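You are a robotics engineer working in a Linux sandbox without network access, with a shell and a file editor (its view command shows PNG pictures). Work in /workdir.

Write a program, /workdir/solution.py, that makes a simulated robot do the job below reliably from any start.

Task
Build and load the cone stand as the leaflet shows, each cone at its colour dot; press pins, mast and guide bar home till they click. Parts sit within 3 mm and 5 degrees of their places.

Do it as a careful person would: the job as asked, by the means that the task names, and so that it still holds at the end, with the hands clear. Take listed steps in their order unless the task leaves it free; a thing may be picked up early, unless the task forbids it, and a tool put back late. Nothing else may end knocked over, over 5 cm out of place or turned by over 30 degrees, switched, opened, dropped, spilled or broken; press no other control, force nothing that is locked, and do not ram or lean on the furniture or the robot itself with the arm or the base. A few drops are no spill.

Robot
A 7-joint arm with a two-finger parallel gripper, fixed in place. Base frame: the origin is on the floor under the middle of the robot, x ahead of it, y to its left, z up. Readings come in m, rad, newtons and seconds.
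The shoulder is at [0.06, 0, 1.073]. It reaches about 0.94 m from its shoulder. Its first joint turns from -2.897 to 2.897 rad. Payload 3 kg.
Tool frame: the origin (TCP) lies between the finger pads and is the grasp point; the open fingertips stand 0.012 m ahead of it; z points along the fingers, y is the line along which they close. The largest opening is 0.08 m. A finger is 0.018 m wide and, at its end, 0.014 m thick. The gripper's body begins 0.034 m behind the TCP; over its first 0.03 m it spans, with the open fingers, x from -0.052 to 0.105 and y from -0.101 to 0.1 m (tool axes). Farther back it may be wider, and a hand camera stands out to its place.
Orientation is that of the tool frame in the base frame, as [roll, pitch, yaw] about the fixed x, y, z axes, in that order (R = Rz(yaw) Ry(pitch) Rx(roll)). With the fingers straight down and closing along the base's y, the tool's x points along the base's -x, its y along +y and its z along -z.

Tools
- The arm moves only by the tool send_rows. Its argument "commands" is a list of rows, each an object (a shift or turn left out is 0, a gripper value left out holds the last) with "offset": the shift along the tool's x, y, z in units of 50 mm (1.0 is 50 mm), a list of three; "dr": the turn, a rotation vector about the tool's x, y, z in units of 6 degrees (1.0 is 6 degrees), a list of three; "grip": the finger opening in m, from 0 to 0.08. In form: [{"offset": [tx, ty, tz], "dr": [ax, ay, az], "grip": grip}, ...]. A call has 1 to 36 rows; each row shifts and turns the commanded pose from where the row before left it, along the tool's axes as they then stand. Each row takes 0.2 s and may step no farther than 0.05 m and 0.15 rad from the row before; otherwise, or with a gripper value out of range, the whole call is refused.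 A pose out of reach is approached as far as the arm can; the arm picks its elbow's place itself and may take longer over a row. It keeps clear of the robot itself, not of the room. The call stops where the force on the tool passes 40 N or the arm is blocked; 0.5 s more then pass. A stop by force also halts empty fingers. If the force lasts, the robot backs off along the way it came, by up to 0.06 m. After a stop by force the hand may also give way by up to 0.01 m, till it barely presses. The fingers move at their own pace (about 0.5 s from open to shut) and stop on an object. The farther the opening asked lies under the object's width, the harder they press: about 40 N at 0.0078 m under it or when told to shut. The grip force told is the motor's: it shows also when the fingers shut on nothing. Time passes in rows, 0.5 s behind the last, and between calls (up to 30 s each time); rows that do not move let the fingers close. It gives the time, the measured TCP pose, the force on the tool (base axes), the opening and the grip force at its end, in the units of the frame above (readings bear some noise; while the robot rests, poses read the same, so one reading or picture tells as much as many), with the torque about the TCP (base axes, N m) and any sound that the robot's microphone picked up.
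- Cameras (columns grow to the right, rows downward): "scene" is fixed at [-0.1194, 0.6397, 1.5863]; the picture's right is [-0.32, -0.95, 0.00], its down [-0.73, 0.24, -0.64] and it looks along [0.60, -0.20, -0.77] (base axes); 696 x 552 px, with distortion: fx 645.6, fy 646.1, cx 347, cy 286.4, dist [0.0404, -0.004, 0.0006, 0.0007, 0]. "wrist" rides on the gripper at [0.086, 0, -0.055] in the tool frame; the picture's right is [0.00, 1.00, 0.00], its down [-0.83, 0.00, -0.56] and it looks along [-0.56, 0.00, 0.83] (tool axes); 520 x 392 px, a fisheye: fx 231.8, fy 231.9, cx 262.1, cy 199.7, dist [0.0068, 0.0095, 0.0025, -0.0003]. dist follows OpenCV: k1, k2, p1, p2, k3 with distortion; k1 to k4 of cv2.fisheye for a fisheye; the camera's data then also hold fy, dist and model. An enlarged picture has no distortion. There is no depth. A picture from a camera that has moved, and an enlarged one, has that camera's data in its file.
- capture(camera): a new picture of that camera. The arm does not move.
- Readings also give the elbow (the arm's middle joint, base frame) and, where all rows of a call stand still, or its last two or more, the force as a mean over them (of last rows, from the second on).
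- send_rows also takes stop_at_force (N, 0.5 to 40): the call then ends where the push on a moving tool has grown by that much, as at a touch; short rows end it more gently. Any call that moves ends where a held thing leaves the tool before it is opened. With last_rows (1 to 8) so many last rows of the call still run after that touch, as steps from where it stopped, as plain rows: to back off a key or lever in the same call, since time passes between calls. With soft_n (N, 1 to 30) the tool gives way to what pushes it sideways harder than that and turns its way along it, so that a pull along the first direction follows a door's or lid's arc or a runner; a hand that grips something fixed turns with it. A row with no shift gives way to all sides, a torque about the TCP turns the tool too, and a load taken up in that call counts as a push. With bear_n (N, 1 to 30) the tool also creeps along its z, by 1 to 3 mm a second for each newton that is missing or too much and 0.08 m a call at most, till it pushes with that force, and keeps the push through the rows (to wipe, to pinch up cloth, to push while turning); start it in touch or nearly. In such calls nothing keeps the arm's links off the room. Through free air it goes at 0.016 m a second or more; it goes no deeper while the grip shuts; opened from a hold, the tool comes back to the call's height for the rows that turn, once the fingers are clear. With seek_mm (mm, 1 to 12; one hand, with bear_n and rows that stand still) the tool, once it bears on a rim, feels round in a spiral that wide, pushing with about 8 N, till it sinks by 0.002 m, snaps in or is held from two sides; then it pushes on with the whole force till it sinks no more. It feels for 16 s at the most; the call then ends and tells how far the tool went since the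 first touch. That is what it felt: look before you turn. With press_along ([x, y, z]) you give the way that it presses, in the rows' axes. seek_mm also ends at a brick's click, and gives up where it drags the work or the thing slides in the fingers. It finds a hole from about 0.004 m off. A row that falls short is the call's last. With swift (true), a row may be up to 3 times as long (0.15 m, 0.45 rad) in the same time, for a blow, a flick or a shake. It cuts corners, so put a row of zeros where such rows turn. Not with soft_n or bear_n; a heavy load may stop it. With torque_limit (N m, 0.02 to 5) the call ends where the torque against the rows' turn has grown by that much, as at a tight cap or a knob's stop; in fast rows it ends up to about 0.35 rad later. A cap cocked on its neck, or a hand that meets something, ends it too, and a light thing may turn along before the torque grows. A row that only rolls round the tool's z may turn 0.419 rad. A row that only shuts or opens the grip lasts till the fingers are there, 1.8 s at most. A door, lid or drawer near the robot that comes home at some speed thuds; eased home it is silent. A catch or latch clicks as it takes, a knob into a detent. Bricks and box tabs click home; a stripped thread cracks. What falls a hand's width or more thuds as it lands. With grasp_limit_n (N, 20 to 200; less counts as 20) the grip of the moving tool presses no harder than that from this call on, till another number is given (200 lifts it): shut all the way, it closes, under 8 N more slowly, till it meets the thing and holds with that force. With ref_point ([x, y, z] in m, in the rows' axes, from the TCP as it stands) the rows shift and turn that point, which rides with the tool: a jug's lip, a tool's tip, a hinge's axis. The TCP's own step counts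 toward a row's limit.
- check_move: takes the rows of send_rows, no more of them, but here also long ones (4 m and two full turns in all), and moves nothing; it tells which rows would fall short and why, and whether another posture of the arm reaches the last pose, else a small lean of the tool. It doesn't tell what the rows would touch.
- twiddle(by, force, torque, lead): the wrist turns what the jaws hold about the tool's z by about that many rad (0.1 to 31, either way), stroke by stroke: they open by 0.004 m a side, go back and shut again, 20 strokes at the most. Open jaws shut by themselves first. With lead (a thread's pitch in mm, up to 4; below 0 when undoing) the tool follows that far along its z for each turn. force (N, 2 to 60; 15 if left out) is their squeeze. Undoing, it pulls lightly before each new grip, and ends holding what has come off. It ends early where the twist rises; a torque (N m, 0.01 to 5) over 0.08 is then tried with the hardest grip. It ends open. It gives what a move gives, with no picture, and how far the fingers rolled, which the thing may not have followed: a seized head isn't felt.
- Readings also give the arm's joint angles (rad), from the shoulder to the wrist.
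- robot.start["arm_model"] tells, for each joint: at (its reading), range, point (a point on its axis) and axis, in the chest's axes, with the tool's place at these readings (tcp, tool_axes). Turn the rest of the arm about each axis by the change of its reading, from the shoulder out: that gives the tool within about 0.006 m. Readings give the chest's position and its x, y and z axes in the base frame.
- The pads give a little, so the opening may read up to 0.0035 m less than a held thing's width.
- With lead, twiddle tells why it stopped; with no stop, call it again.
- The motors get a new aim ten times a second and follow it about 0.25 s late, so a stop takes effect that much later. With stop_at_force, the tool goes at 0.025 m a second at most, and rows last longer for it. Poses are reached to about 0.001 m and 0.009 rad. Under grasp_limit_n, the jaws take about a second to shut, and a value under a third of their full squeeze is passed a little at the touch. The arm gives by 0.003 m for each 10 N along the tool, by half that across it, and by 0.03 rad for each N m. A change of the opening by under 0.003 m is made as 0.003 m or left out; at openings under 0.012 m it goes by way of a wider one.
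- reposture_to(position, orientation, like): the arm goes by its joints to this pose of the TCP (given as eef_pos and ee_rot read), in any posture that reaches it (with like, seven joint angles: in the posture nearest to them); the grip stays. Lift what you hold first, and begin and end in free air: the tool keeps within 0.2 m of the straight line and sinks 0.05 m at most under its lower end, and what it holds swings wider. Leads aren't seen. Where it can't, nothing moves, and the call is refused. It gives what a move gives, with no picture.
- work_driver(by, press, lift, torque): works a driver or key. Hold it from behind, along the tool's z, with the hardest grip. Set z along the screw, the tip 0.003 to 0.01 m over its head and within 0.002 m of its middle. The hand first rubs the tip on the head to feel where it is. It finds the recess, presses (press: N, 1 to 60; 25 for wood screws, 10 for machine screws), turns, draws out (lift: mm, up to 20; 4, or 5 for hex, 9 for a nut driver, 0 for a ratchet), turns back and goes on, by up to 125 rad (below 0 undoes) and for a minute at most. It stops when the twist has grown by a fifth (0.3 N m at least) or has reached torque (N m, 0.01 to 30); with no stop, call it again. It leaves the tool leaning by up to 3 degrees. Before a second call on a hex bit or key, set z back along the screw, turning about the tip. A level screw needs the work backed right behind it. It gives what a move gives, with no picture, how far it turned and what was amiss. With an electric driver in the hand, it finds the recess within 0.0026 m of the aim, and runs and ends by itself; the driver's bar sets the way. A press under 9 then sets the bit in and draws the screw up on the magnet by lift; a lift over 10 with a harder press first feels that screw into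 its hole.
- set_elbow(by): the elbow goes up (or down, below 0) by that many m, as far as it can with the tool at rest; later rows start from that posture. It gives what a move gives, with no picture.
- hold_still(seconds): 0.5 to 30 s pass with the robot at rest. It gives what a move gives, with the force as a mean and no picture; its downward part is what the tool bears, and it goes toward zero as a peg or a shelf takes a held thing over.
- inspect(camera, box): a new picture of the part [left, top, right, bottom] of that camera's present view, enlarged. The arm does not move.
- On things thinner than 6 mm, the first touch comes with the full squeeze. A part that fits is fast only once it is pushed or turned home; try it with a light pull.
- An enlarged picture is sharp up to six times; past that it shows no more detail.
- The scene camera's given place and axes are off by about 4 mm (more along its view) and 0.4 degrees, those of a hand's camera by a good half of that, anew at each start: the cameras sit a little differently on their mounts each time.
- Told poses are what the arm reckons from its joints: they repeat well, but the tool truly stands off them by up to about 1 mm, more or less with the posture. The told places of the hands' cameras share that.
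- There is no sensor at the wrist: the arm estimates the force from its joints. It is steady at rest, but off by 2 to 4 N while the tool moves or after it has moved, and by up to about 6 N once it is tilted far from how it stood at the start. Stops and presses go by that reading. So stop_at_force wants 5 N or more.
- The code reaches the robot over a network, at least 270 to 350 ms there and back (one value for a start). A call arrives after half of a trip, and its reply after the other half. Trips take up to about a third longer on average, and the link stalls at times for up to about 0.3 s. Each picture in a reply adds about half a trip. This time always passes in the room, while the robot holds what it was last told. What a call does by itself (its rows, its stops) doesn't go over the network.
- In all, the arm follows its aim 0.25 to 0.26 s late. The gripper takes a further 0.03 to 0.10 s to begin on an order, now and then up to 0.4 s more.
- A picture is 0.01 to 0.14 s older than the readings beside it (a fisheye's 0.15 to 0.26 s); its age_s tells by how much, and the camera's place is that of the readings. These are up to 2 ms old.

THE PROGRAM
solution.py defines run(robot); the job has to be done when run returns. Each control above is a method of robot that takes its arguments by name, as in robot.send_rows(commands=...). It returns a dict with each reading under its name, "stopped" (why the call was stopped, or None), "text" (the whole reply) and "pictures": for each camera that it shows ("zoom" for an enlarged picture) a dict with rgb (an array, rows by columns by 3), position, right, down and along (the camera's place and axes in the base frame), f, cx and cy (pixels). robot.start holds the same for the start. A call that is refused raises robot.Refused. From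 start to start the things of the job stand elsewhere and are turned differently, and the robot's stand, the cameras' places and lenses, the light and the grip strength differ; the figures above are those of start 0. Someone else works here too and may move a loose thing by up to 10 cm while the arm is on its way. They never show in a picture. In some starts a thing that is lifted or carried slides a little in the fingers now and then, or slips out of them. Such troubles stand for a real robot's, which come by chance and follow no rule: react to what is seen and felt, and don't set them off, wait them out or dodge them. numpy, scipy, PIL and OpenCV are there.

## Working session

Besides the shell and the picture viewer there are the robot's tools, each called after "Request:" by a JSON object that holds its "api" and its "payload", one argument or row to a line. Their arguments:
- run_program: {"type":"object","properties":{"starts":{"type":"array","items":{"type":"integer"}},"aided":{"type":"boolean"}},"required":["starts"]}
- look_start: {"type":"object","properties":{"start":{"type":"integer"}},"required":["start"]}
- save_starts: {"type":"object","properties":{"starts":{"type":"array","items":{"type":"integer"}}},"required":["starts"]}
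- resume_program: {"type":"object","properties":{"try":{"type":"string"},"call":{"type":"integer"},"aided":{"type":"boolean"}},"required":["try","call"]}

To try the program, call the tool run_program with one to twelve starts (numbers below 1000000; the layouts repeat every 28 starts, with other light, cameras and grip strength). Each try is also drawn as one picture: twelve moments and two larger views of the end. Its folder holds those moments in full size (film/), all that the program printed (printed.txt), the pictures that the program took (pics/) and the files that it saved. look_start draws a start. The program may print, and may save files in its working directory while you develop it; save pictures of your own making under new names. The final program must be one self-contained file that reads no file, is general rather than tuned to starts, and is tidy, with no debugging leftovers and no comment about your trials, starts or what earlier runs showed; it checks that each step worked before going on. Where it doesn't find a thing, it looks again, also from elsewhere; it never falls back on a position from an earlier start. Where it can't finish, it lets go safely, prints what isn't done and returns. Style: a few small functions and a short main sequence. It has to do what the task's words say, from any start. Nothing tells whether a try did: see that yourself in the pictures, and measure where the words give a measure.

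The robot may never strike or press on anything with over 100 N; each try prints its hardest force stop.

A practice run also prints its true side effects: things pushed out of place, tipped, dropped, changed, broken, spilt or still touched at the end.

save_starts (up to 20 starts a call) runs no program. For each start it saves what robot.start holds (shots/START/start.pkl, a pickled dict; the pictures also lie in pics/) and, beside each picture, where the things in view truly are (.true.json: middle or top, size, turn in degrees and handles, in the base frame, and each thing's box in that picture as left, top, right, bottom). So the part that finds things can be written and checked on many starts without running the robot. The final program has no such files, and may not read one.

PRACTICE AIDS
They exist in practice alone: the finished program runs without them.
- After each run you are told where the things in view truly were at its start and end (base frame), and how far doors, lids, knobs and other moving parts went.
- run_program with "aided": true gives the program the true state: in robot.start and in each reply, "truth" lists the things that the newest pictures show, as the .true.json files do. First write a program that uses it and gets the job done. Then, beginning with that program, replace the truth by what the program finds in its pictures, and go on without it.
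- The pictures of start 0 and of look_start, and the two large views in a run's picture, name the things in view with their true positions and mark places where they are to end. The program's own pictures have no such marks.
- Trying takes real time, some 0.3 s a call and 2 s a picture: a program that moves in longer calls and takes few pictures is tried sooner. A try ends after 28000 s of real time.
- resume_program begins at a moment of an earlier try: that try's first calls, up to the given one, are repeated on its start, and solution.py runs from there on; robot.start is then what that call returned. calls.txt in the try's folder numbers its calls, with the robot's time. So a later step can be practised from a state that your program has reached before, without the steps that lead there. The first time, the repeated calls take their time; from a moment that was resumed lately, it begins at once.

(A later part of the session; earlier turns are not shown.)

View /workdir/runs/002_start0/pics/001_zoom.png

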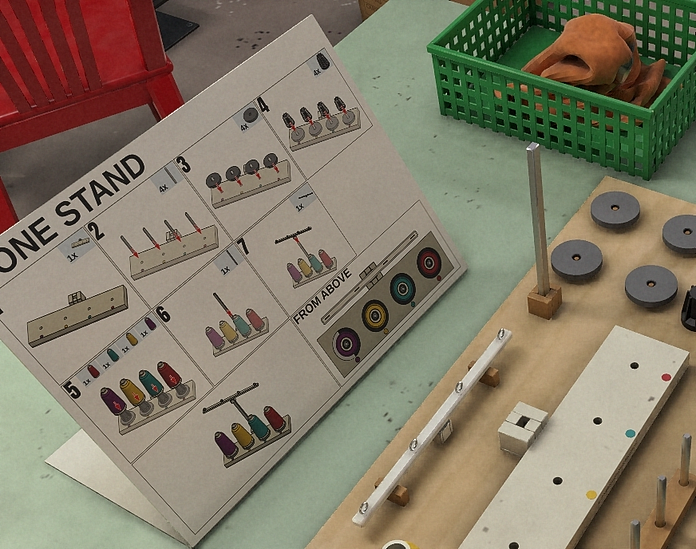

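View /workdir/runs/002_start0/pics/002_zoom.png

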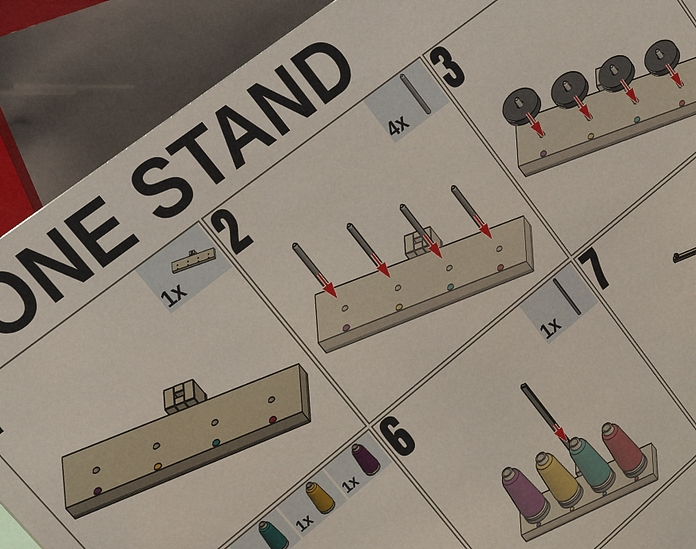

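View /workdir/runs/002_start0/pics/003_zoom.png

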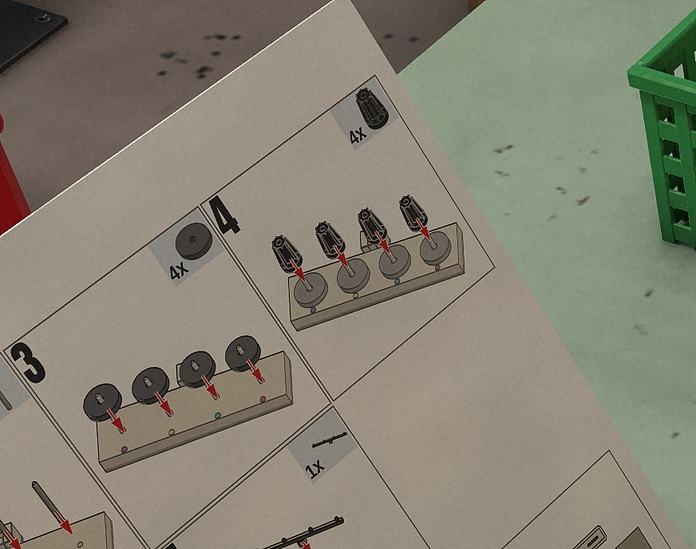

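View /workdir/runs/002_start0/pics/004_zoom.png

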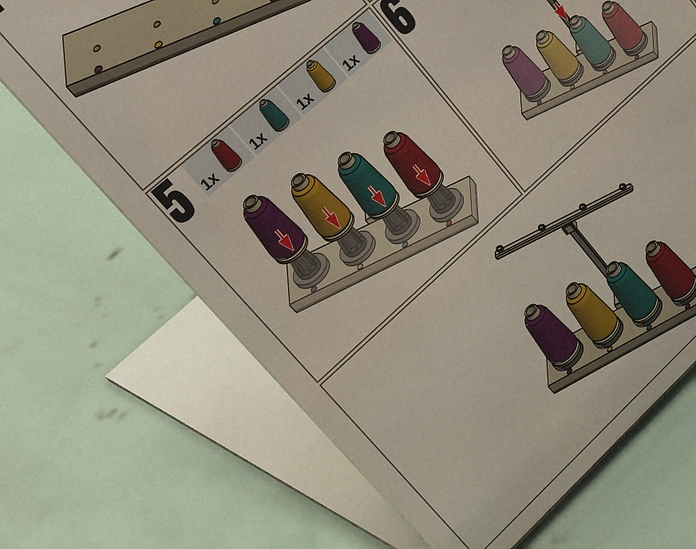

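View /workdir/runs/002_start0/pics/005_zoom.png

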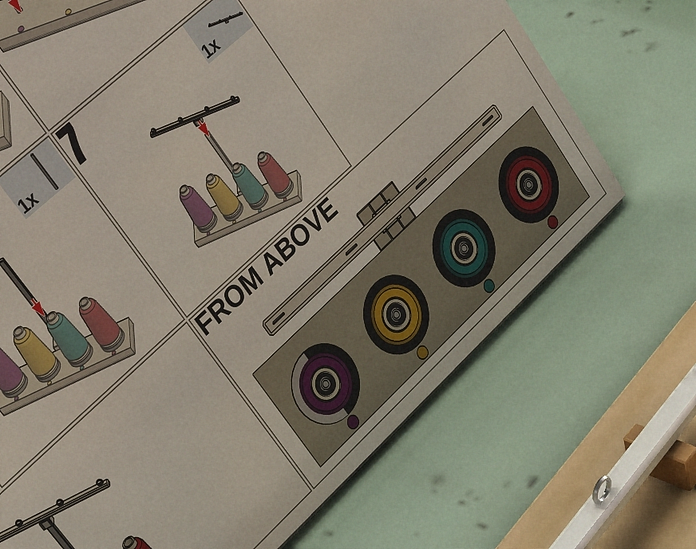

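View /workdir/runs/002_start0/pics/006_zoom.png

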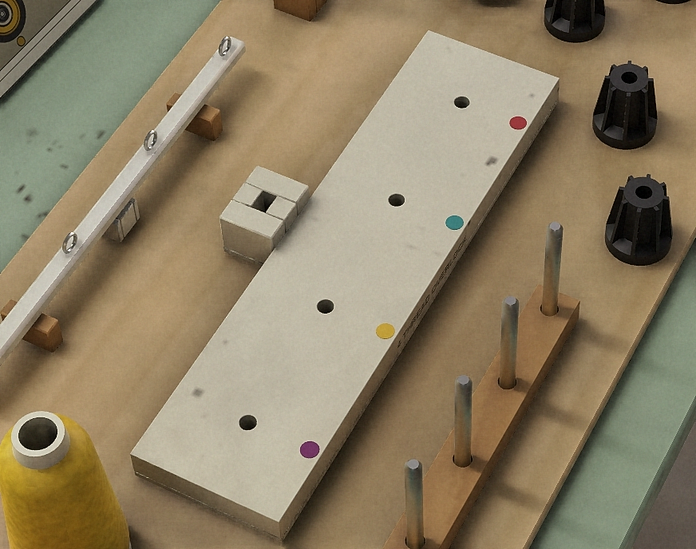

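View /workdir/runs/002_start0/pics/007_zoom.png

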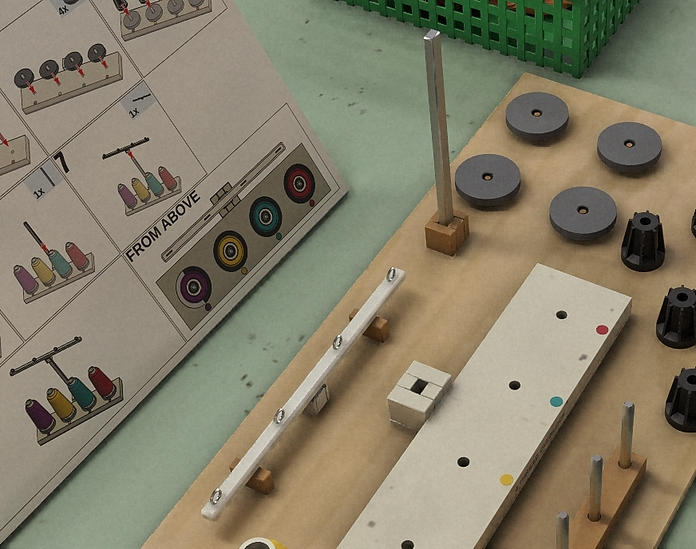

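View /workdir/runs/002_start0/pics/008_zoom.png

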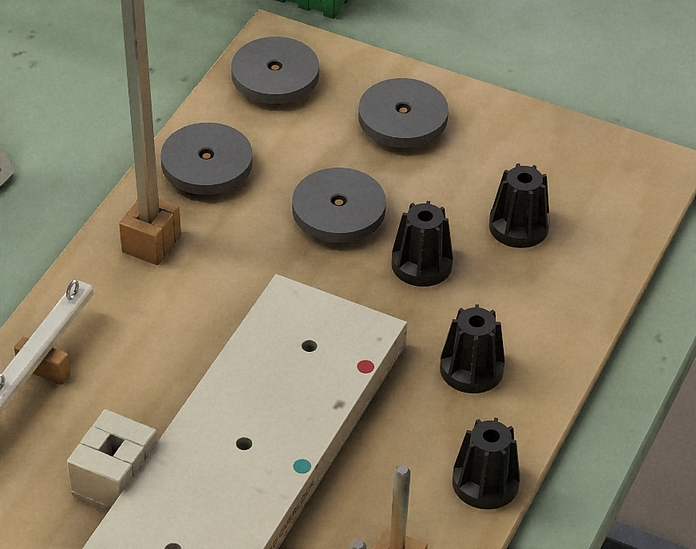

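View /workdir/runs/002_start0/film.png

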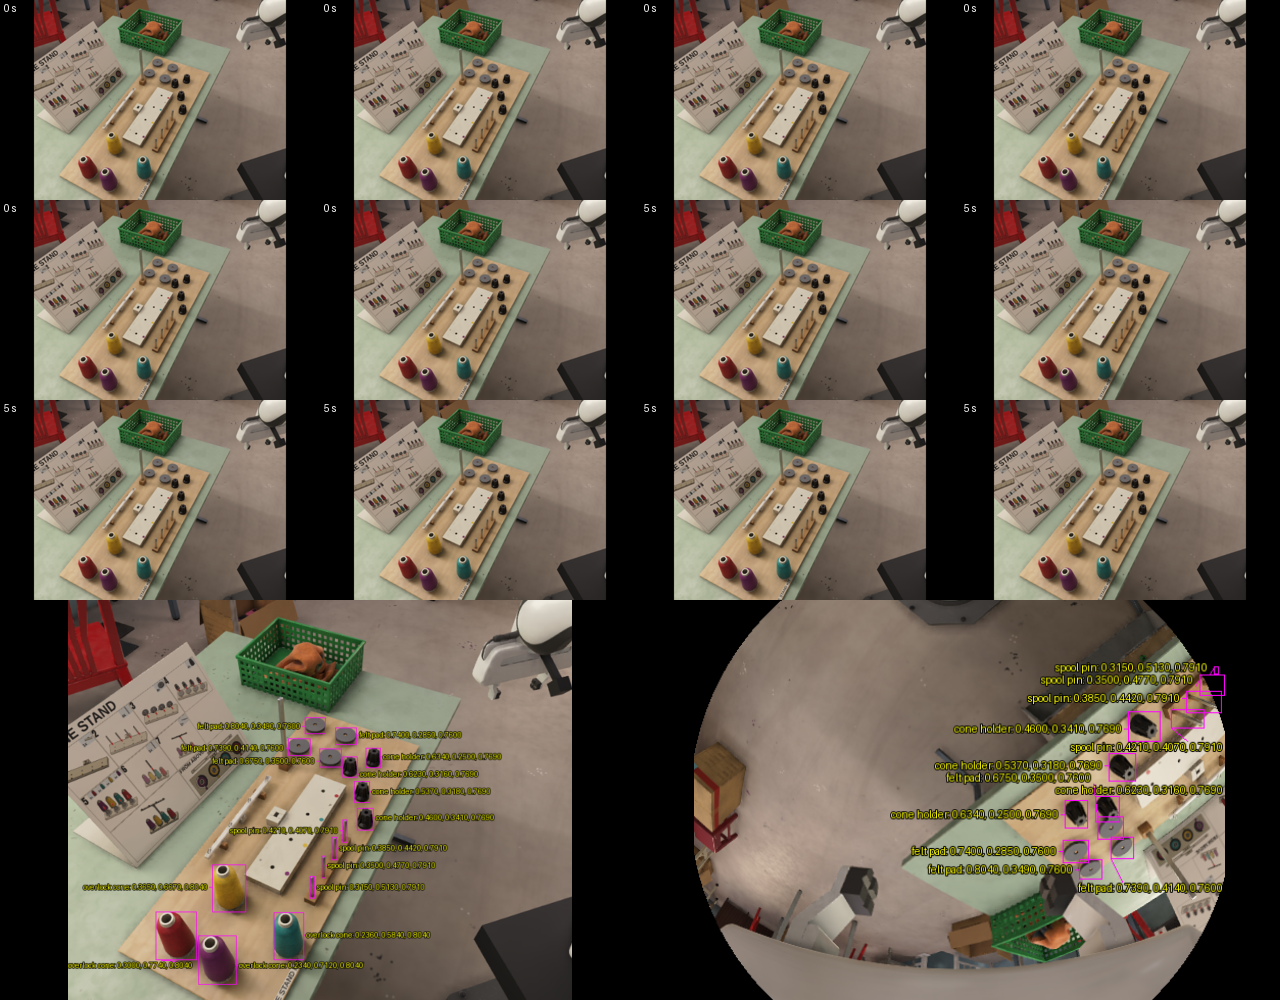

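```bash
cd /workdir; mkdir -p w; cat > w/mont.py <<'E'
import sys, cv2, numpy as np
def mont(files, out, cols=2, scale=1.0):
    ims=[cv2.imread(f) if isinstance(f,str) else f for f in files]
    if scale!=1: ims=[cv2.resize(i,None,fx=scale,fy=scale,interpolation=cv2.INTER_AREA if scale<1 else cv2.INTER_CUBIC) for i in ims]
    h=max(i.shape[0] for i in ims); w=max(i.shape[1] for i in ims)
    rows=(len(ims)+cols-1)//cols
    M=np.zeros((rows*h,cols*w,3),np.uint8)
    for k,i in enumerate(ims):
        M[k//cols*h:k//cols*h+i.shape[0],k%cols*w:k%cols*w+i.shape[1]]=i
    cv2.imwrite(out,M)
if __name__=='__main__':
    mont(sys.argv[4:],sys.argv[1],int(sys.argv[2]),float(sys.argv[3]))
E
python3 w/mont.py w/a.png 3 0.85 shots/{1,2,3,4,5,6}/pics/000_scene.png
python3 w/mont.py w/b.png 3 0.85 shots/{7,8,9,10,11,12}/pics/000_scene.png
python3 - <<'E'
import pickle,json,numpy as np
np.set_printoptions(precision=3,suppress=True)
for s in range(14):
    d=pickle.load(open(f'/workdir/shots/{s}/start.pkl','rb'))
    p=d['pictures']['scene'];w=d['pictures']['wrist']
    print(s,d['eef_pos'],d['ee_rot'],d['chest position'],p['position'],p['along'],p['f'],p['model'],p['rgb'].shape,w['position']-d['eef_pos'],w['along'],w['f'],w.get('model'),w['rgb'].shape)
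    t=json.load(open(f'/workdir/shots/{s}/pics/000_scene.true.json'))['things']
    for n in sorted(set(x['name'] for x in t)):
        print('   ',n,[x['centre'][:2] for x in t if x['name']==n],set((tuple(x['size']),tuple(x['foot_top_z'])) for x in t if x['name']==n))
E
```

```text
0 [0.4839, 0.0377, 1.0297] [3.141, 0.0, 3.141] [-0.0, -0.0001, 1.0729] [-0.119  0.64   1.586] [ 0.604 -0.201 -0.771] 645.6 radial (552, 696, 3) [-0.085  0.001  0.055] [ 0.561 -0.    -0.828] 231.8 fisheye (392, 520, 3)
    cone holder [[0.623, 0.316], [0.537, 0.318], [0.634, 0.25], [0.46, 0.341]] {((0.034, 0.034, 0.04), (0.749, 0.789))}
    felt pad [[0.739, 0.414], [0.804, 0.349], [0.675, 0.35], [0.74, 0.285]] {((0.053, 0.056, 0.008), (0.756, 0.764))}
    overlock cone [[0.234, 0.712], [0.365, 0.667], [0.236, 0.584], [0.3, 0.774]] {((0.056, 0.053, 0.11), (0.749, 0.859))}
    spool pin [[0.315, 0.513], [0.35, 0.477], [0.385, 0.442], [0.421, 0.407]] {((0.008, 0.008, 0.085), (0.749, 0.834))}
1 [0.1081, 0.4375, 1.074] [3.14, 0.003, -3.138] [0.0001, 0.0002, 1.0731] [ 0.618 -0.114  1.632] [-0.182  0.548 -0.816] 562.0 radial (552, 696, 3) [-0.086  0.001  0.055] [ 0.566  0.003 -0.825] 231.8 fisheye (392, 520, 3)
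    cone holder [[0.453, 0.374], [0.511, 0.332], [0.632, 0.277], [0.654, 0.155]] {((0.034, 0.034, 0.04), (0.749, 0.789))}
    felt pad [[0.739, 0.414], [0.804, 0.349], [0.675, 0.35], [0.74, 0.285]] {((0.053, 0.056, 0.008), (0.756, 0.764))}
    overlock cone [[0.215, 0.735], [0.366, 0.73], [0.318, 0.663], [0.344, 0.854]] {((0.056, 0.053, 0.11), (0.749, 0.859))}
    spool pin [[0.315, 0.513], [0.35, 0.477], [0.385, 0.442], [0.421, 0.407]] {((0.008, 0.008, 0.085), (0.749, 0.834))}
2 [0.3924, 0.2857, 1.0599] [3.14, 0.0, -3.141] [-0.0001, 0.0001, 1.0729] [ 0.75  -0.228  1.36 ] [-0.411  0.7   -0.584] 659.1 radial (552, 696, 3) [-0.086  0.001  0.055] [ 0.563  0.001 -0.827] 231.8 fisheye (392, 520, 3)
    cone holder [[0.509, 0.173], [0.489, 0.25], [0.557, 0.228], [0.316, 0.278]] {((0.034, 0.034, 0.04), (0.74, 0.789)), ((0.034, 0.034, 0.04), (0.749, 0.789))}
    felt pad [[0.633, 0.378], [0.698, 0.313], [0.569, 0.315], [0.634, 0.25]] {((0.053, 0.056, 0.008), (0.756, 0.764))}
    overlock cone [[0.107, 0.688], [0.25, 0.694], [0.071, 0.581], [0.177, 0.762]] {((0.056, 0.053, 0.11), (0.749, 0.859))}
    spool pin [[0.209, 0.477], [0.244, 0.442], [0.279, 0.407], [0.315, 0.371]] {((0.008, 0.008, 0.085), (0.749, 0.834))}
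3 [0.4309, 0.0686, 1.1106] [3.141, -0.002, 3.14] [-0.0001, 0.0001, 1.0729] [-0.743  0.663  2.13 ] [ 0.667 -0.134 -0.733] 756.0 radial (552, 696, 3) [-0.086 -0.001  0.055] [ 0.561 -0.001 -0.828] 231.8 fisheye (392, 520, 3)
    cone holder [[0.486, 0.276], [0.584, 0.222], [0.559, 0.295], [0.535, 0.139]] {((0.034, 0.034, 0.04), (0.739, 0.791)), ((0.034, 0.034, 0.04), (0.749, 0.789))}
    felt pad [[0.704, 0.378], [0.769, 0.313], [0.64, 0.315], [0.705, 0.25]] {((0.053, 0.056, 0.008), (0.756, 0.764))}
    overlock cone [[0.129, 0.667], [0.302, 0.646], [0.2, 0.535], [0.258, 0.786]] {((0.056, 0.053, 0.11), (0.749, 0.859))}
    spool pin [[0.279, 0.477], [0.315, 0.442], [0.35, 0.407], [0.385, 0.371]] {((0.008, 0.008, 0.085), (0.749, 0.834))}
4 [0.4406, 0.0945, 1.0613] [3.141, 0.0, -3.14] [-0.0, 0.0002, 1.0728] [-0.166  0.909  1.499] [ 0.512 -0.495 -0.702] 568.5 radial (552, 696, 3) [-0.084 -0.001  0.056] [ 0.561  0.    -0.827] 231.8 fisheye (392, 520, 3)
    cone holder [[0.314, 0.365], [0.403, 0.304], [0.512, 0.239], [0.51, 0.124]] {((0.034, 0.034, 0.04), (0.749, 0.789))}
    felt pad [[0.598, 0.414], [0.663, 0.349], [0.534, 0.35], [0.599, 0.285]] {((0.053, 0.056, 0.008), (0.756, 0.764))}
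    overlock cone [[0.119, 0.735], [0.226, 0.707], [0.159, 0.6], [0.25, 0.813]] {((0.056, 0.053, 0.11), (0.749, 0.859))}
    spool pin [[0.173, 0.513], [0.209, 0.477], [0.244, 0.442], [0.279, 0.407]] {((0.008, 0.008, 0.085), (0.749, 0.834))}
5 [0.278, 0.4294, 1.0516] [3.142, 0.0, -3.141] [0.0001, -0.0001, 1.073] [ 0.58  -0.074  1.585] [-0.197  0.602 -0.774] 632.5 radial (552, 696, 3) [-0.086 -0.001  0.055] [ 0.563 -0.001 -0.827] 231.8 fisheye (392, 520, 3)
    cone holder [[0.486, 0.353], [0.682, 0.526], [0.565, 0.312], [0.415, 0.404]] {((0.034, 0.034, 0.04), (0.749, 0.789))}
    felt pad [[0.704, 0.449], [0.769, 0.384], [0.64, 0.385], [0.705, 0.32]] {((0.053, 0.056, 0.008), (0.756, 0.764))}
    overlock cone [[0.15, 0.636], [0.332, 0.742], [0.257, 0.684], [0.226, 0.766]] {((0.056, 0.053, 0.11), (0.749, 0.859))}
    spool pin [[0.279, 0.548], [0.315, 0.513], [0.35, 0.477], [0.385, 0.442]] {((0.008, 0.008, 0.085), (0.749, 0.834))}
6 [-0.0049, 0.3979, 1.102] [3.141, 0.0, 3.141] [0.0001, -0.0001, 1.0729] [ 0.646 -0.178  1.522] [-0.294  0.586 -0.755] 545.6 radial (552, 696, 3) [-0.085 -0.001  0.055] [ 0.561 -0.    -0.828] 231.8 fisheye (392, 520, 3)
    cone holder [[0.39, 0.32], [0.543, 0.253], [0.426, 0.269], [0.549, 0.088]] {((0.034, 0.034, 0.04), (0.749, 0.789))}
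    felt pad [[0.633, 0.378], [0.698, 0.313], [0.569, 0.315], [0.634, 0.25]] {((0.053, 0.056, 0.008), (0.756, 0.764))}
    overlock cone [[0.058, 0.676], [0.211, 0.625], [0.153, 0.534], [0.223, 0.795]] {((0.056, 0.053, 0.11), (0.749, 0.859))}
    spool pin [[0.209, 0.477], [0.244, 0.442], [0.279, 0.407], [0.315, 0.371]] {((0.008, 0.008, 0.085), (0.749, 0.834))}
7 [0.28, 0.4849, 1.1192] [-3.141, 0.0, 3.141] [0.0001, -0.0, 1.073] [ 0.63  -0.57   1.542] [-0.205  0.814 -0.543] 756.0 radial (552, 696, 3) [-0.086  0.001  0.055] [ 0.562  0.001 -0.827] 231.8 fisheye (392, 520, 3)
    cone holder [[0.39, 0.37], [0.45, 0.314], [0.562, 0.26], [0.469, 0.248]] {((0.034, 0.034, 0.04), (0.749, 0.789))}
    felt pad [[0.668, 0.414], [0.733, 0.349], [0.605, 0.35], [0.67, 0.285]] {((0.053, 0.056, 0.008), (0.756, 0.764))}
    overlock cone [[0.085, 0.691], [0.299, 0.814], [0.222, 0.659], [0.169, 0.781]] {((0.056, 0.053, 0.11), (0.749, 0.859))}
    spool pin [[0.244, 0.513], [0.279, 0.477], [0.315, 0.442], [0.35, 0.407]] {((0.008, 0.008, 0.085), (0.749, 0.834))}
8 [0.191, 0.4114, 1.0906] [-3.14, 0.0, 3.14] [-0.0001, -0.0001, 1.0727] [-0.154  0.922  1.568] [ 0.44  -0.447 -0.779] 588.5 radial (552, 696, 3) [-0.086 -0.001  0.055] [ 0.562 -0.002 -0.827] 231.8 fisheye (392, 520, 3)
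    cone holder [[0.335, 0.359], [0.452, 0.315], [0.484, 0.242], [0.563, 0.103]] {((0.034, 0.034, 0.04), (0.735, 0.775)), ((0.034, 0.034, 0.04), (0.749, 0.789))}
    felt pad [[0.597, 0.414], [0.662, 0.349], [0.534, 0.35], [0.599, 0.285]] {((0.053, 0.056, 0.008), (0.756, 0.764))}
    overlock cone [[0.094, 0.691], [0.236, 0.682], [0.117, 0.595], [0.124, 0.817]] {((0.056, 0.053, 0.11), (0.749, 0.859))}
    spool pin [[0.173, 0.513], [0.209, 0.477], [0.244, 0.442], [0.279, 0.407]] {((0.008, 0.008, 0.085), (0.749, 0.834))}
9 [0.2071, 0.3875, 1.0182] [3.141, 0.0, -3.142] [-0.0001, 0.0001, 1.073] [-0.071  0.825  1.569] [ 0.474 -0.398 -0.786] 571.3 radial (552, 696, 3) [-0.084  0.001  0.055] [ 0.563  0.001 -0.827] 231.8 fisheye (392, 520, 3)
    cone holder [[0.445, 0.311], [0.585, 0.253], [0.49, 0.261], [0.681, 0.076]] {((0.034, 0.034, 0.04), (0.749, 0.789)), ((0.034, 0.034, 0.04), (0.728, 0.782))}
    felt pad [[0.703, 0.378], [0.769, 0.313], [0.64, 0.315], [0.705, 0.25]] {((0.053, 0.056, 0.008), (0.756, 0.764))}
    overlock cone [[0.099, 0.635], [0.231, 0.687], [0.247, 0.587], [0.267, 0.771]] {((0.056, 0.053, 0.11), (0.749, 0.859))}
    spool pin [[0.279, 0.477], [0.315, 0.442], [0.35, 0.407], [0.385, 0.371]] {((0.008, 0.008, 0.085), (0.749, 0.834))}
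10 [0.3469, 0.3386, 1.1217] [-3.14, -0.002, 3.138] [0.0001, -0.0, 1.0731] [-0.151  0.787  1.582] [ 0.567 -0.305 -0.765] 630.0 radial (552, 696, 3) [-0.087  0.001  0.056] [ 0.56  -0.002 -0.828] 231.8 fisheye (392, 520, 3)
    cone holder [[0.413, 0.413], [0.521, 0.33], [0.595, 0.313], [0.616, 0.203]] {((0.034, 0.034, 0.04), (0.749, 0.789))}
    felt pad [[0.704, 0.449], [0.769, 0.384], [0.64, 0.385], [0.705, 0.32]] {((0.053, 0.056, 0.008), (0.756, 0.764))}
    overlock cone [[0.2, 0.791], [0.332, 0.742], [0.159, 0.631], [0.301, 0.832]] {((0.056, 0.053, 0.11), (0.749, 0.859))}
    spool pin [[0.279, 0.548], [0.315, 0.513], [0.35, 0.477], [0.385, 0.442]] {((0.008, 0.008, 0.085), (0.749, 0.834))}
11 [0.388, 0.3914, 1.0496] [3.142, 0.0, 3.142] [-0.0001, 0.0002, 1.073] [-0.718  0.745  1.616] [ 0.774 -0.212 -0.597] 756.0 radial (552, 696, 3) [-0.087  0.     0.055] [ 0.563 -0.001 -0.827] 231.8 fisheye (392, 520, 3)
    cone holder [[0.353, 0.333], [0.403, 0.304], [0.445, 0.24], [0.509, 0.164]] {((0.034, 0.034, 0.04), (0.749, 0.789))}
    felt pad [[0.598, 0.414], [0.663, 0.349], [0.534, 0.35], [0.599, 0.285]] {((0.053, 0.056, 0.008), (0.756, 0.764))}
    overlock cone [[0.04, 0.718], [0.252, 0.721], [0.116, 0.594], [0.094, 0.791]] {((0.056, 0.053, 0.11), (0.749, 0.859))}
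    spool pin [[0.173, 0.513], [0.209, 0.477], [0.244, 0.442], [0.279, 0.407]] {((0.008, 0.008, 0.085), (0.749, 0.834))}
12 [0.4198, 0.3006, 1.0803] [3.14, 0.0, -3.141] [0.0001, -0.0001, 1.0729] [-0.262  0.478  1.499] [ 0.743 -0.058 -0.667] 624.6 radial (552, 696, 3) [-0.085 -0.001  0.055] [ 0.564  0.001 -0.826] 231.8 fisheye (392, 520, 3)
    cone holder [[0.468, 0.369], [0.61, 0.225], [0.643, 0.289], [0.676, 0.185]] {((0.034, 0.034, 0.04), (0.749, 0.789))}
    felt pad [[0.739, 0.414], [0.804, 0.349], [0.675, 0.35], [0.74, 0.285]] {((0.053, 0.056, 0.008), (0.756, 0.764))}
    overlock cone [[0.19, 0.716], [0.351, 0.663], [0.263, 0.569], [0.367, 0.771]] {((0.056, 0.053, 0.11), (0.749, 0.859))}
    spool pin [[0.315, 0.513], [0.35, 0.477], [0.385, 0.442], [0.421, 0.407]] {((0.008, 0.008, 0.085), (0.749, 0.834))}
13 [0.526, -0.0779, 1.0402] [-3.142, 0.0, -3.14] [0.0001, 0.0001, 1.073] [-0.303  0.544  1.482] [ 0.752 -0.163 -0.638] 650.0 radial (552, 696, 3) [-0.087  0.001  0.056] [ 0.562  0.001 -0.827] 231.8 fisheye (392, 520, 3)
    cone holder [[0.445, 0.253], [0.544, 0.188], [0.593, 0.149], [0.781, 0.145]] {((0.034, 0.034, 0.04), (0.739, 0.791)), ((0.034, 0.034, 0.04), (0.749, 0.789))}
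    felt pad [[0.704, 0.308], [0.769, 0.243], [0.64, 0.244], [0.705, 0.179]] {((0.053, 0.056, 0.008), (0.756, 0.764))}
    overlock cone [[0.208, 0.642], [0.335, 0.614], [0.274, 0.559], [0.297, 0.714]] {((0.056, 0.053, 0.11), (0.749, 0.859))}
    spool pin [[0.279, 0.407], [0.315, 0.371], [0.35, 0.336], [0.385, 0.301]] {((0.008, 0.008, 0.085), (0.749, 0.834))}
```

View /workdir/w/a.png

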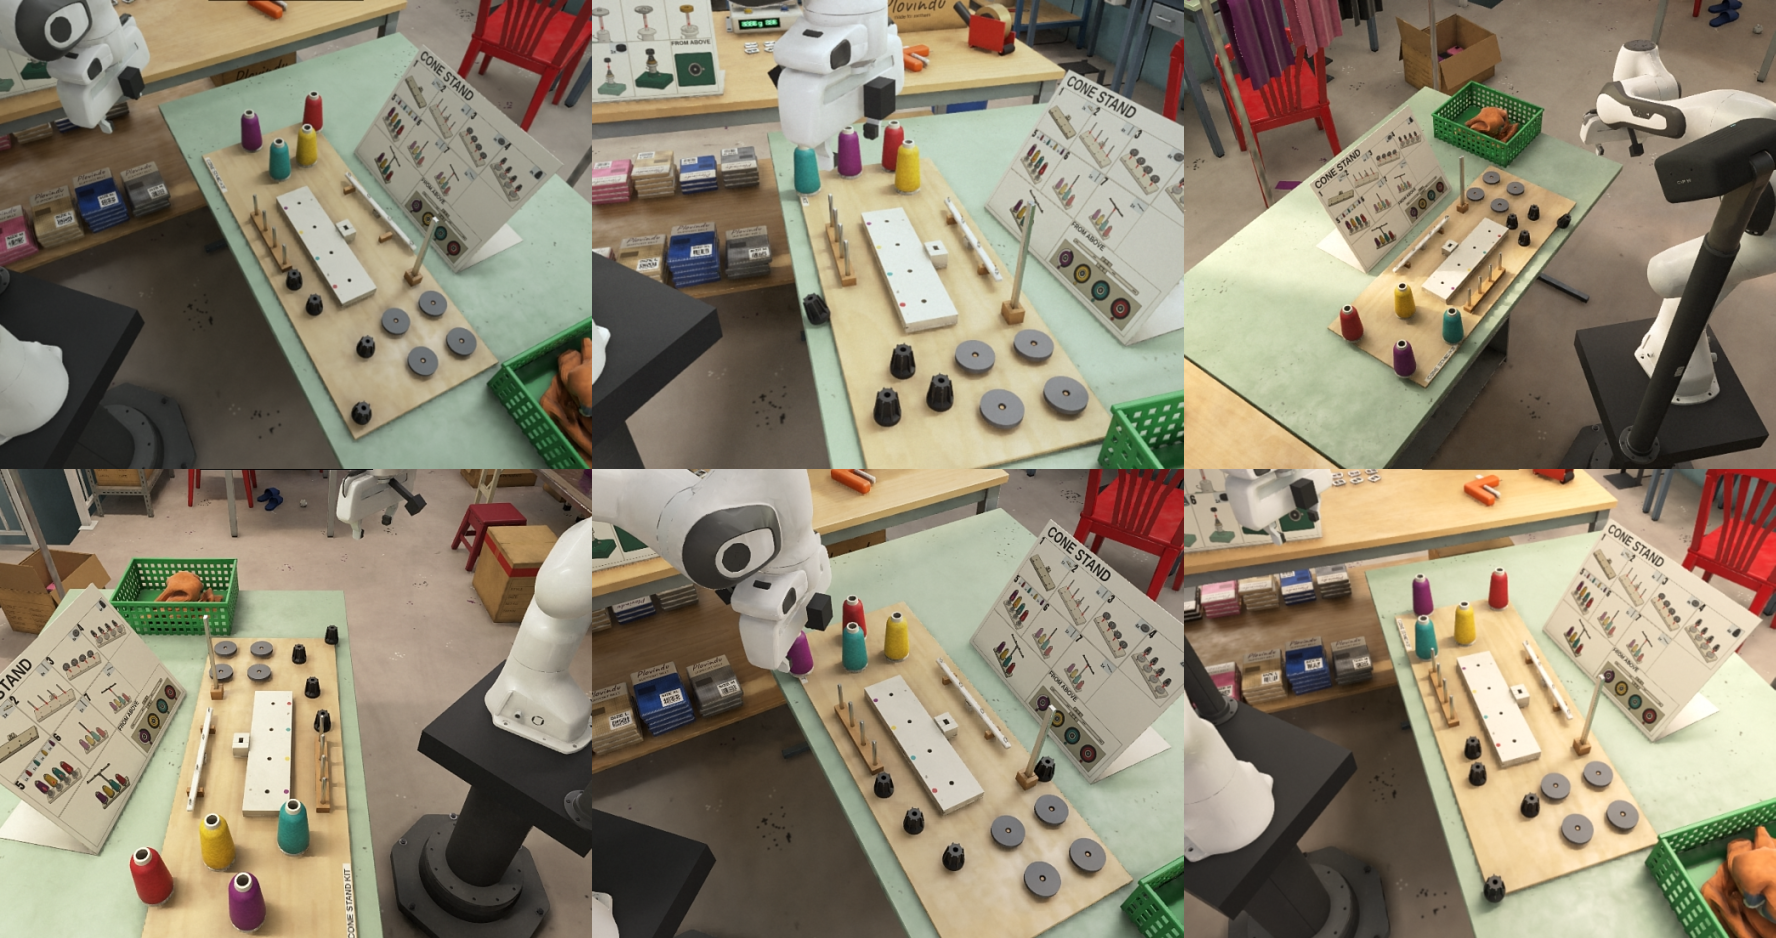

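View /workdir/w/b.png

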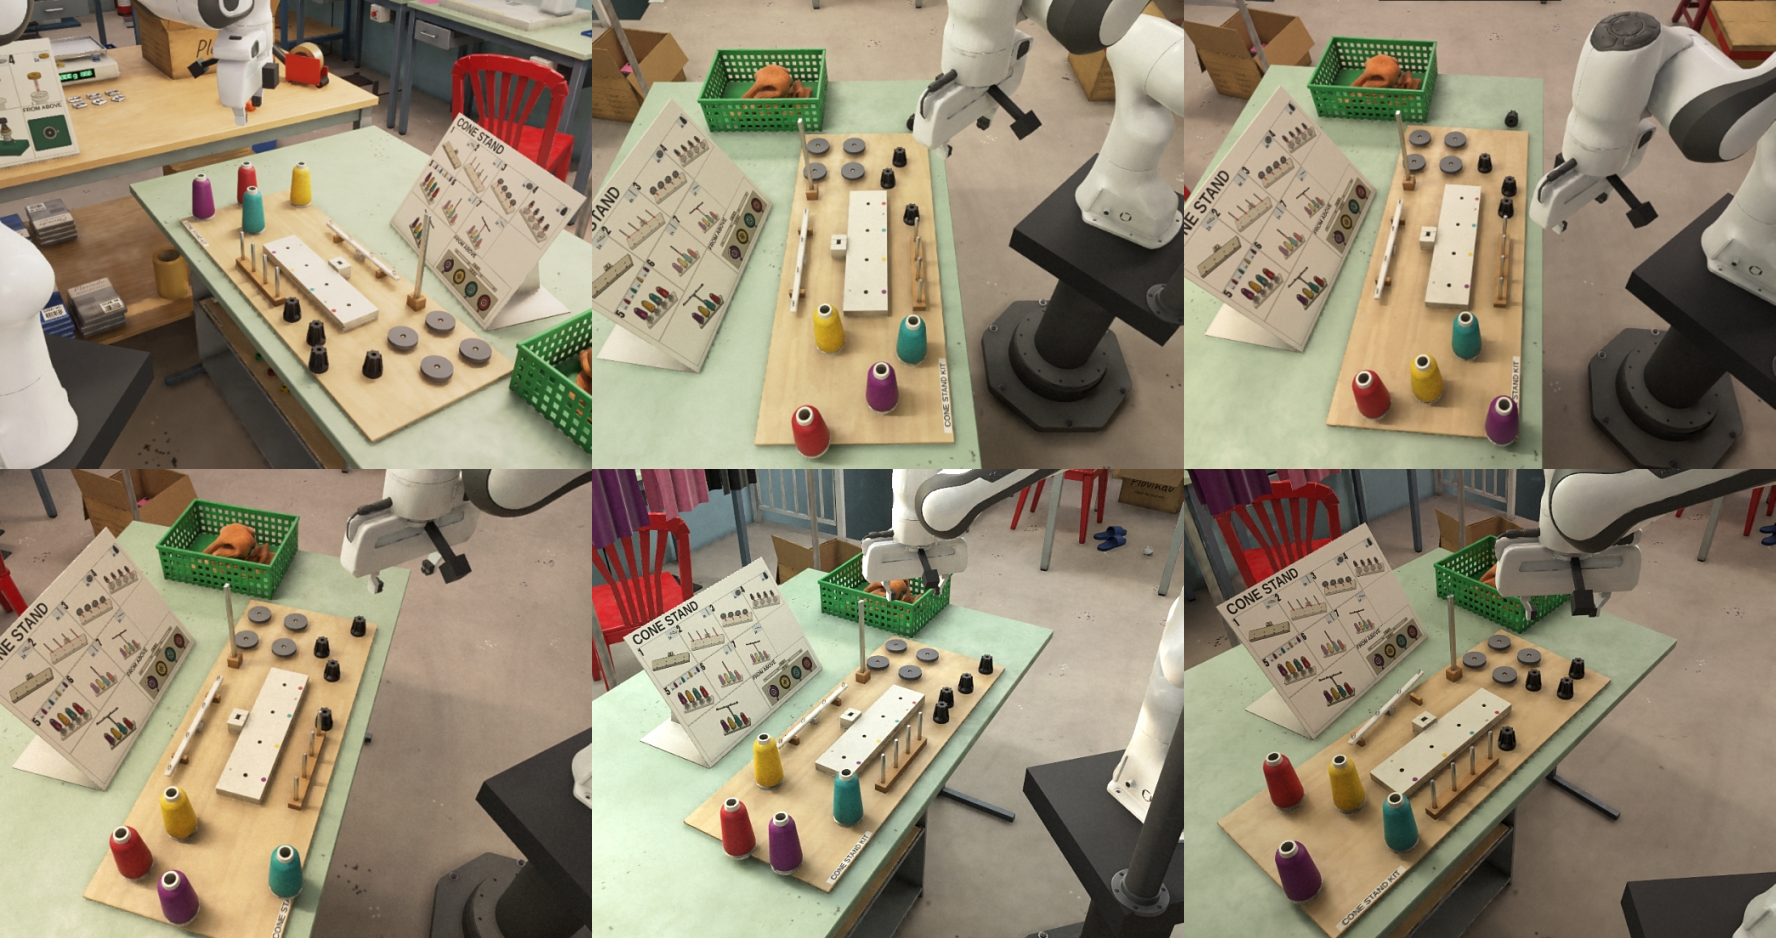

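```bash
cd /workdir; python3 - <<'E'
import pickle,json,numpy as np,cv2,sys
sys.path.insert(0,'w')
from mont import mont
ims=[]
for s in range(14):
    t=json.load(open(f'/workdir/shots/{s}/pics/000_scene.true.json'))['things']
    im=cv2.imread(f'/workdir/shots/{s}/pics/000_scene.png')
    for x in t:
        if x['tilt']!=0 or (x['name']=='cone holder' and x['foot_top_z'][0]!=0.749):
            print(s,x)
            b=x['box'];cx,cy=(b[0]+b[2])//2,(b[1]+b[3])//2
            ims.append(cv2.resize(cv2.getRectSubPix(im,(80,80),(cx,cy)),None,fx=5,fy=5,interpolation=cv2.INTER_CUBIC))
mont(ims,'w/a.png',3)
E
```

```text
2 {'name': 'cone holder', 'centre': [0.316, 0.278, 0.764], 'size': [0.034, 0.034, 0.04], 'yaw': 122.0, 'tilt': 18, 'foot_top_z': [0.74, 0.789], 'box': [248, 344, 280, 382]}
3 {'name': 'cone holder', 'centre': [0.535, 0.139, 0.765], 'size': [0.034, 0.034, 0.04], 'yaw': -56.0, 'tilt': 21, 'foot_top_z': [0.739, 0.791], 'box': [439, 251, 456, 270]}
8 {'name': 'cone holder', 'centre': [0.563, 0.103, 0.755], 'size': [0.034, 0.034, 0.04], 'yaw': -55.0, 'tilt': 98, 'foot_top_z': [0.735, 0.775], 'box': [370, 133, 380, 155]}
9 {'name': 'cone holder', 'centre': [0.681, 0.076, 0.755], 'size': [0.034, 0.034, 0.04], 'yaw': -132.0, 'tilt': 98, 'foot_top_z': [0.728, 0.782], 'box': [377, 129, 393, 150]}
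13 {'name': 'cone holder', 'centre': [0.781, 0.145, 0.765], 'size': [0.034, 0.034, 0.04], 'yaw': 111.0, 'tilt': 20, 'foot_top_z': [0.739, 0.791], 'box': [415, 186, 434, 209]}
```

View /workdir/w/a.png

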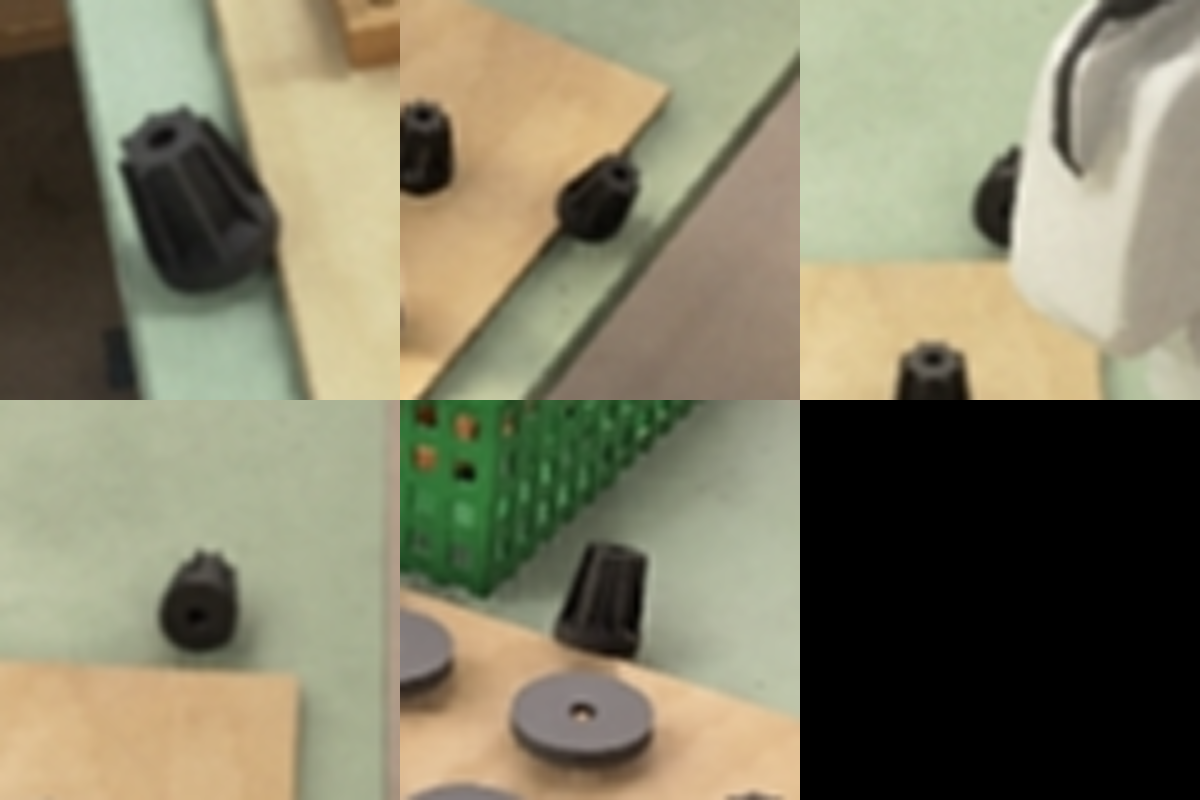

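```bash
cd /workdir
cat > solution.py <<'E'
import numpy as np, cv2, time
from scipy.spatial.transform import Rotation as Rot
def pose(r): return np.array(r['eef_pos']), Rot.from_euler('xyz', r['ee_rot']).as_matrix()
def down(yaw, tilt=0):
    # yaw: direction the camera looks to
    return (Rot.from_euler('z',yaw,degrees=True)*Rot.from_euler('y',180-tilt,degrees=True)).as_matrix()
def goto(robot,r,p,R,grip=None,**kw):
    p0,R0=pose(r); p=np.array(p)
    rv=Rot.from_matrix(R0.T@R).as_rotvec()
    n=int(max(1,np.ceil(np.linalg.norm(p-p0)/0.04),np.ceil(np.linalg.norm(rv)/0.14)))
    rows=[]
    for i in range(n):
        Ri=R0@Rot.from_rotvec(rv*i/n).as_matrix()
        row={'offset':list(Ri.T@(p-p0)/n/0.05),'dr':list(rv/n/np.radians(6))}
        if grip is not None: row['grip']=grip
        rows.append(row)
    t=time.time()
    r=robot.send_rows(commands=rows,**kw)
    p1,R1=pose(r)
    print('goto',n,p1-p,Rot.from_matrix(R1@R.T).as_rotvec(),r['stopped'],list(r['pictures']),time.time()-t,r['time_s'])
    return r
def run(robot):
    r=robot.start
    r=goto(robot,r,[0.45,0.45,1.1],down(45))
    print(r['text']); print(r.keys())
    r=robot.hold_still(seconds=0.5); print(r['text'])
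    r=robot.capture(camera='wrist'); print(r['text']); print(r.keys())
    r=goto(robot,r,[0.45,0.5,0.95],down(45))
    r=goto(robot,r,[0.45,0.5,0.95],down(45))
    t=time.time()
    for box in ([130,98,390,294],[217,167,303,232],[0,0,520,392],[130,240,390,392]):
        z=robot.inspect(camera='wrist',box=box);print(z['text'],z.keys(),{a:(b if a!='rgb' else b.shape) for a,b in z['pictures']['zoom'].items()},time.time()-t)
    r=goto(robot,r,[0.45,0.5,0.95],down(45),grip=0.0)
    r=goto(robot,r,[0.45,0.5,0.95],down(45),grip=0.0)
    z=robot.inspect(camera='wrist',box=[180,230,340,350])
    print(robot.check_move(commands=[{'offset':[-7,0,0]}]))
    r=goto(robot,r,[0.3,0.3,1.1],down(45),grip=0.08)
    r=goto(robot,r,[0.3,0.5,1.0],down(45),grip=0.08)
    for yaw in (45,135,-45):
        r=goto(robot,r,[0.35,0.45,1.05],down(yaw),grip=0.08)
        print(r['joint angles'])
        z=robot.inspect(camera='scene',box=[250,0,696,400])
E
```

```text
(no output)
```

Request:
{"api": "run_program", "payload": {
  "starts": [0]
}}

```text
start 0: the program crashed; ended at 5 s after 3 calls; force stops 0; side effects: none; picture: runs/003_start0/film.png
truly, at the start (base frame, m): felt pad middle [0.739, 0.414, 0.76], turned -45.0 degrees; cone holder middle [0.623, 0.316, 0.769], turned -141.0 degrees; overlock cone middle [0.234, 0.712, 0.804], turned -45.0 degrees; felt pad middle [0.804, 0.349, 0.76], turned -45.0 degrees; cone holder middle [0.537, 0.318, 0.769], turned 0.0 degrees; overlock cone middle [0.365, 0.667, 0.804], turned -132.0 degrees; felt pad middle [0.675, 0.35, 0.76], turned -45.0 degrees; cone holder middle [0.634, 0.25, 0.769], turned -162.0 degrees; overlock cone middle [0.236, 0.584, 0.804], turned 112.0 degrees; felt pad middle [0.74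, 0.285, 0.76], turned -45.0 degrees; cone holder middle [0.46, 0.341, 0.769], turned -146.0 degrees; overlock cone middle [0.3, 0.774, 0.804], turned -45.0 degrees; spool pin middle [0.315, 0.513, 0.791], turned -45.0 degrees; spool pin middle [0.35, 0.477, 0.791], turned -45.0 degrees; spool pin middle [0.385, 0.442, 0.791], turned -45.0 degrees; spool pin middle [0.421, 0.407, 0.791], turned -45.0 degrees
truly, at the end (base frame, m): felt pad middle [0.739, 0.414, 0.76], turned -45.0 degrees; cone holder middle [0.623, 0.316, 0.769], turned -141.0 degrees; overlock cone middle [0.234, 0.712, 0.804], turned -45.0 degrees; felt pad middle [0.804, 0.349, 0.76], turned -45.0 degrees; cone holder middle [0.537, 0.318, 0.769], turned 0.0 degrees; overlock cone middle [0.365, 0.667, 0.804], turned -132.0 degrees; felt pad middle [0.675, 0.35, 0.76], turned -45.0 degrees; cone holder middle [0.634, 0.25, 0.769], turned -162.0 degrees; overlock cone middle [0.236, 0.584, 0.804], turned 112.0 degrees; felt pad middle [0.74, 0.285, 0.76], turned -45.0 degrees; cone holder middle [0.46, 0.341, 0.769], turned -146.0 degrees; overlock cone middle [0.3, 0.774, 0.804], turned -45.0 degrees; spool pin middle [0.315, 0.513, 0.791], turned -45.0 degrees; spool pin middle [0.35, 0.477, 0.791], turned -45.0 degrees; spool pin middle [0.385, 0.442, 0.791], turned -45.0 degrees; spool pin middle [0.421, 0.407, 0.791], turned -45.0 degrees
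goto 11 [-0.0004  0.0006  0.0002] [-0.0060739  -0.00183995  0.00220287] None [] 1.5952577590942383 2.9
time_s: 2.9
eef_pos: [0.4496, 0.4506, 1.1002]
ee_rot: [-3.136, -0.003, -2.354]
ft_force: [1.1, -0.4, 0.1]
torque: [0.01, 0.0, -0.1]
gripper_width: 0.0802
gripper_force: 0.1
joint angles: [0.466, 0.138, 0.415, 1.829, -0.065, 1.19, 0.115]
elbow: [0.1511, 0.083, 1.3761]
joints allow a turn about the tool's z of: [1.92, -4.363]
chest position: [-0.0001, -0.0001, 1.0729]
chest axes: [[1.0, 0.0, 0.0], [0.0, 1.0, 0.0], [0.0, 0.0, 1.0]]
dict_keys(['stopped', 'text', 'time_s', 'eef_pos', 'ee_rot', 'ft_force', 'torque', 'gripper_width', 'gripper_force', 'joint angles', 'elbow', "joints allow a turn about the tool's z of", 'chest position', 'chest axes', 'pictures'])
time_s: 4.2
eef_pos: [0.4499, 0.45, 1.0999]
ee_rot: [-3.14, -0.001, -2.356]
ft_force: [1.4, 0.0, -0.2]
mean force: [1.4, 0.0, -0.17]
torque: [-0.05, 0.05, -0.1]
gripper_width: 0.0802
gripper_force: 0.1
joint angles: [0.464, 0.136, 0.415, 1.834, -0.061, 1.185, 0.113]
elbow: [0.15, 0.0819, 1.3761]
chest position: [-0.0, -0.0001, 1.0729]
chest axes: [[1.0, 0.0, 0.0], [0.0, 1.0, 0.0], [0.0, 0.0, 1.0]]
taken
dict_keys(['stopped', 'text', 'taken', 'pictures'])
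Traceback (most recent call last):
  File "solution.py", line 28, in run
    r=goto(robot,r,[0.45,0.5,0.95],down(45))
  File "solution.py", line 8, in goto
    p0,R0=pose(r); p=np.array(p)
          ~~~~^^^
  File "solution.py", line 3, in pose
    def pose(r): return np.array(r['eef_pos']), Rot.from_euler('xyz', r['ee_rot']).as_matrix()
                                 ~^^^^^^^^^^^
KeyError: 'eef_pos'
```

```bash
cd /workdir; sed -i "s/r=robot.capture(camera='wrist'); print(r\['text'\]); print(r.keys())/robot.capture(camera='wrist')/; s/r=goto(robot,r,\[0.3,0.3,1.1\]/robot.capture(camera='wrist'); r=goto(robot,r,[0.3,0.3,1.1]/" solution.py
```

```text
(no output)
```

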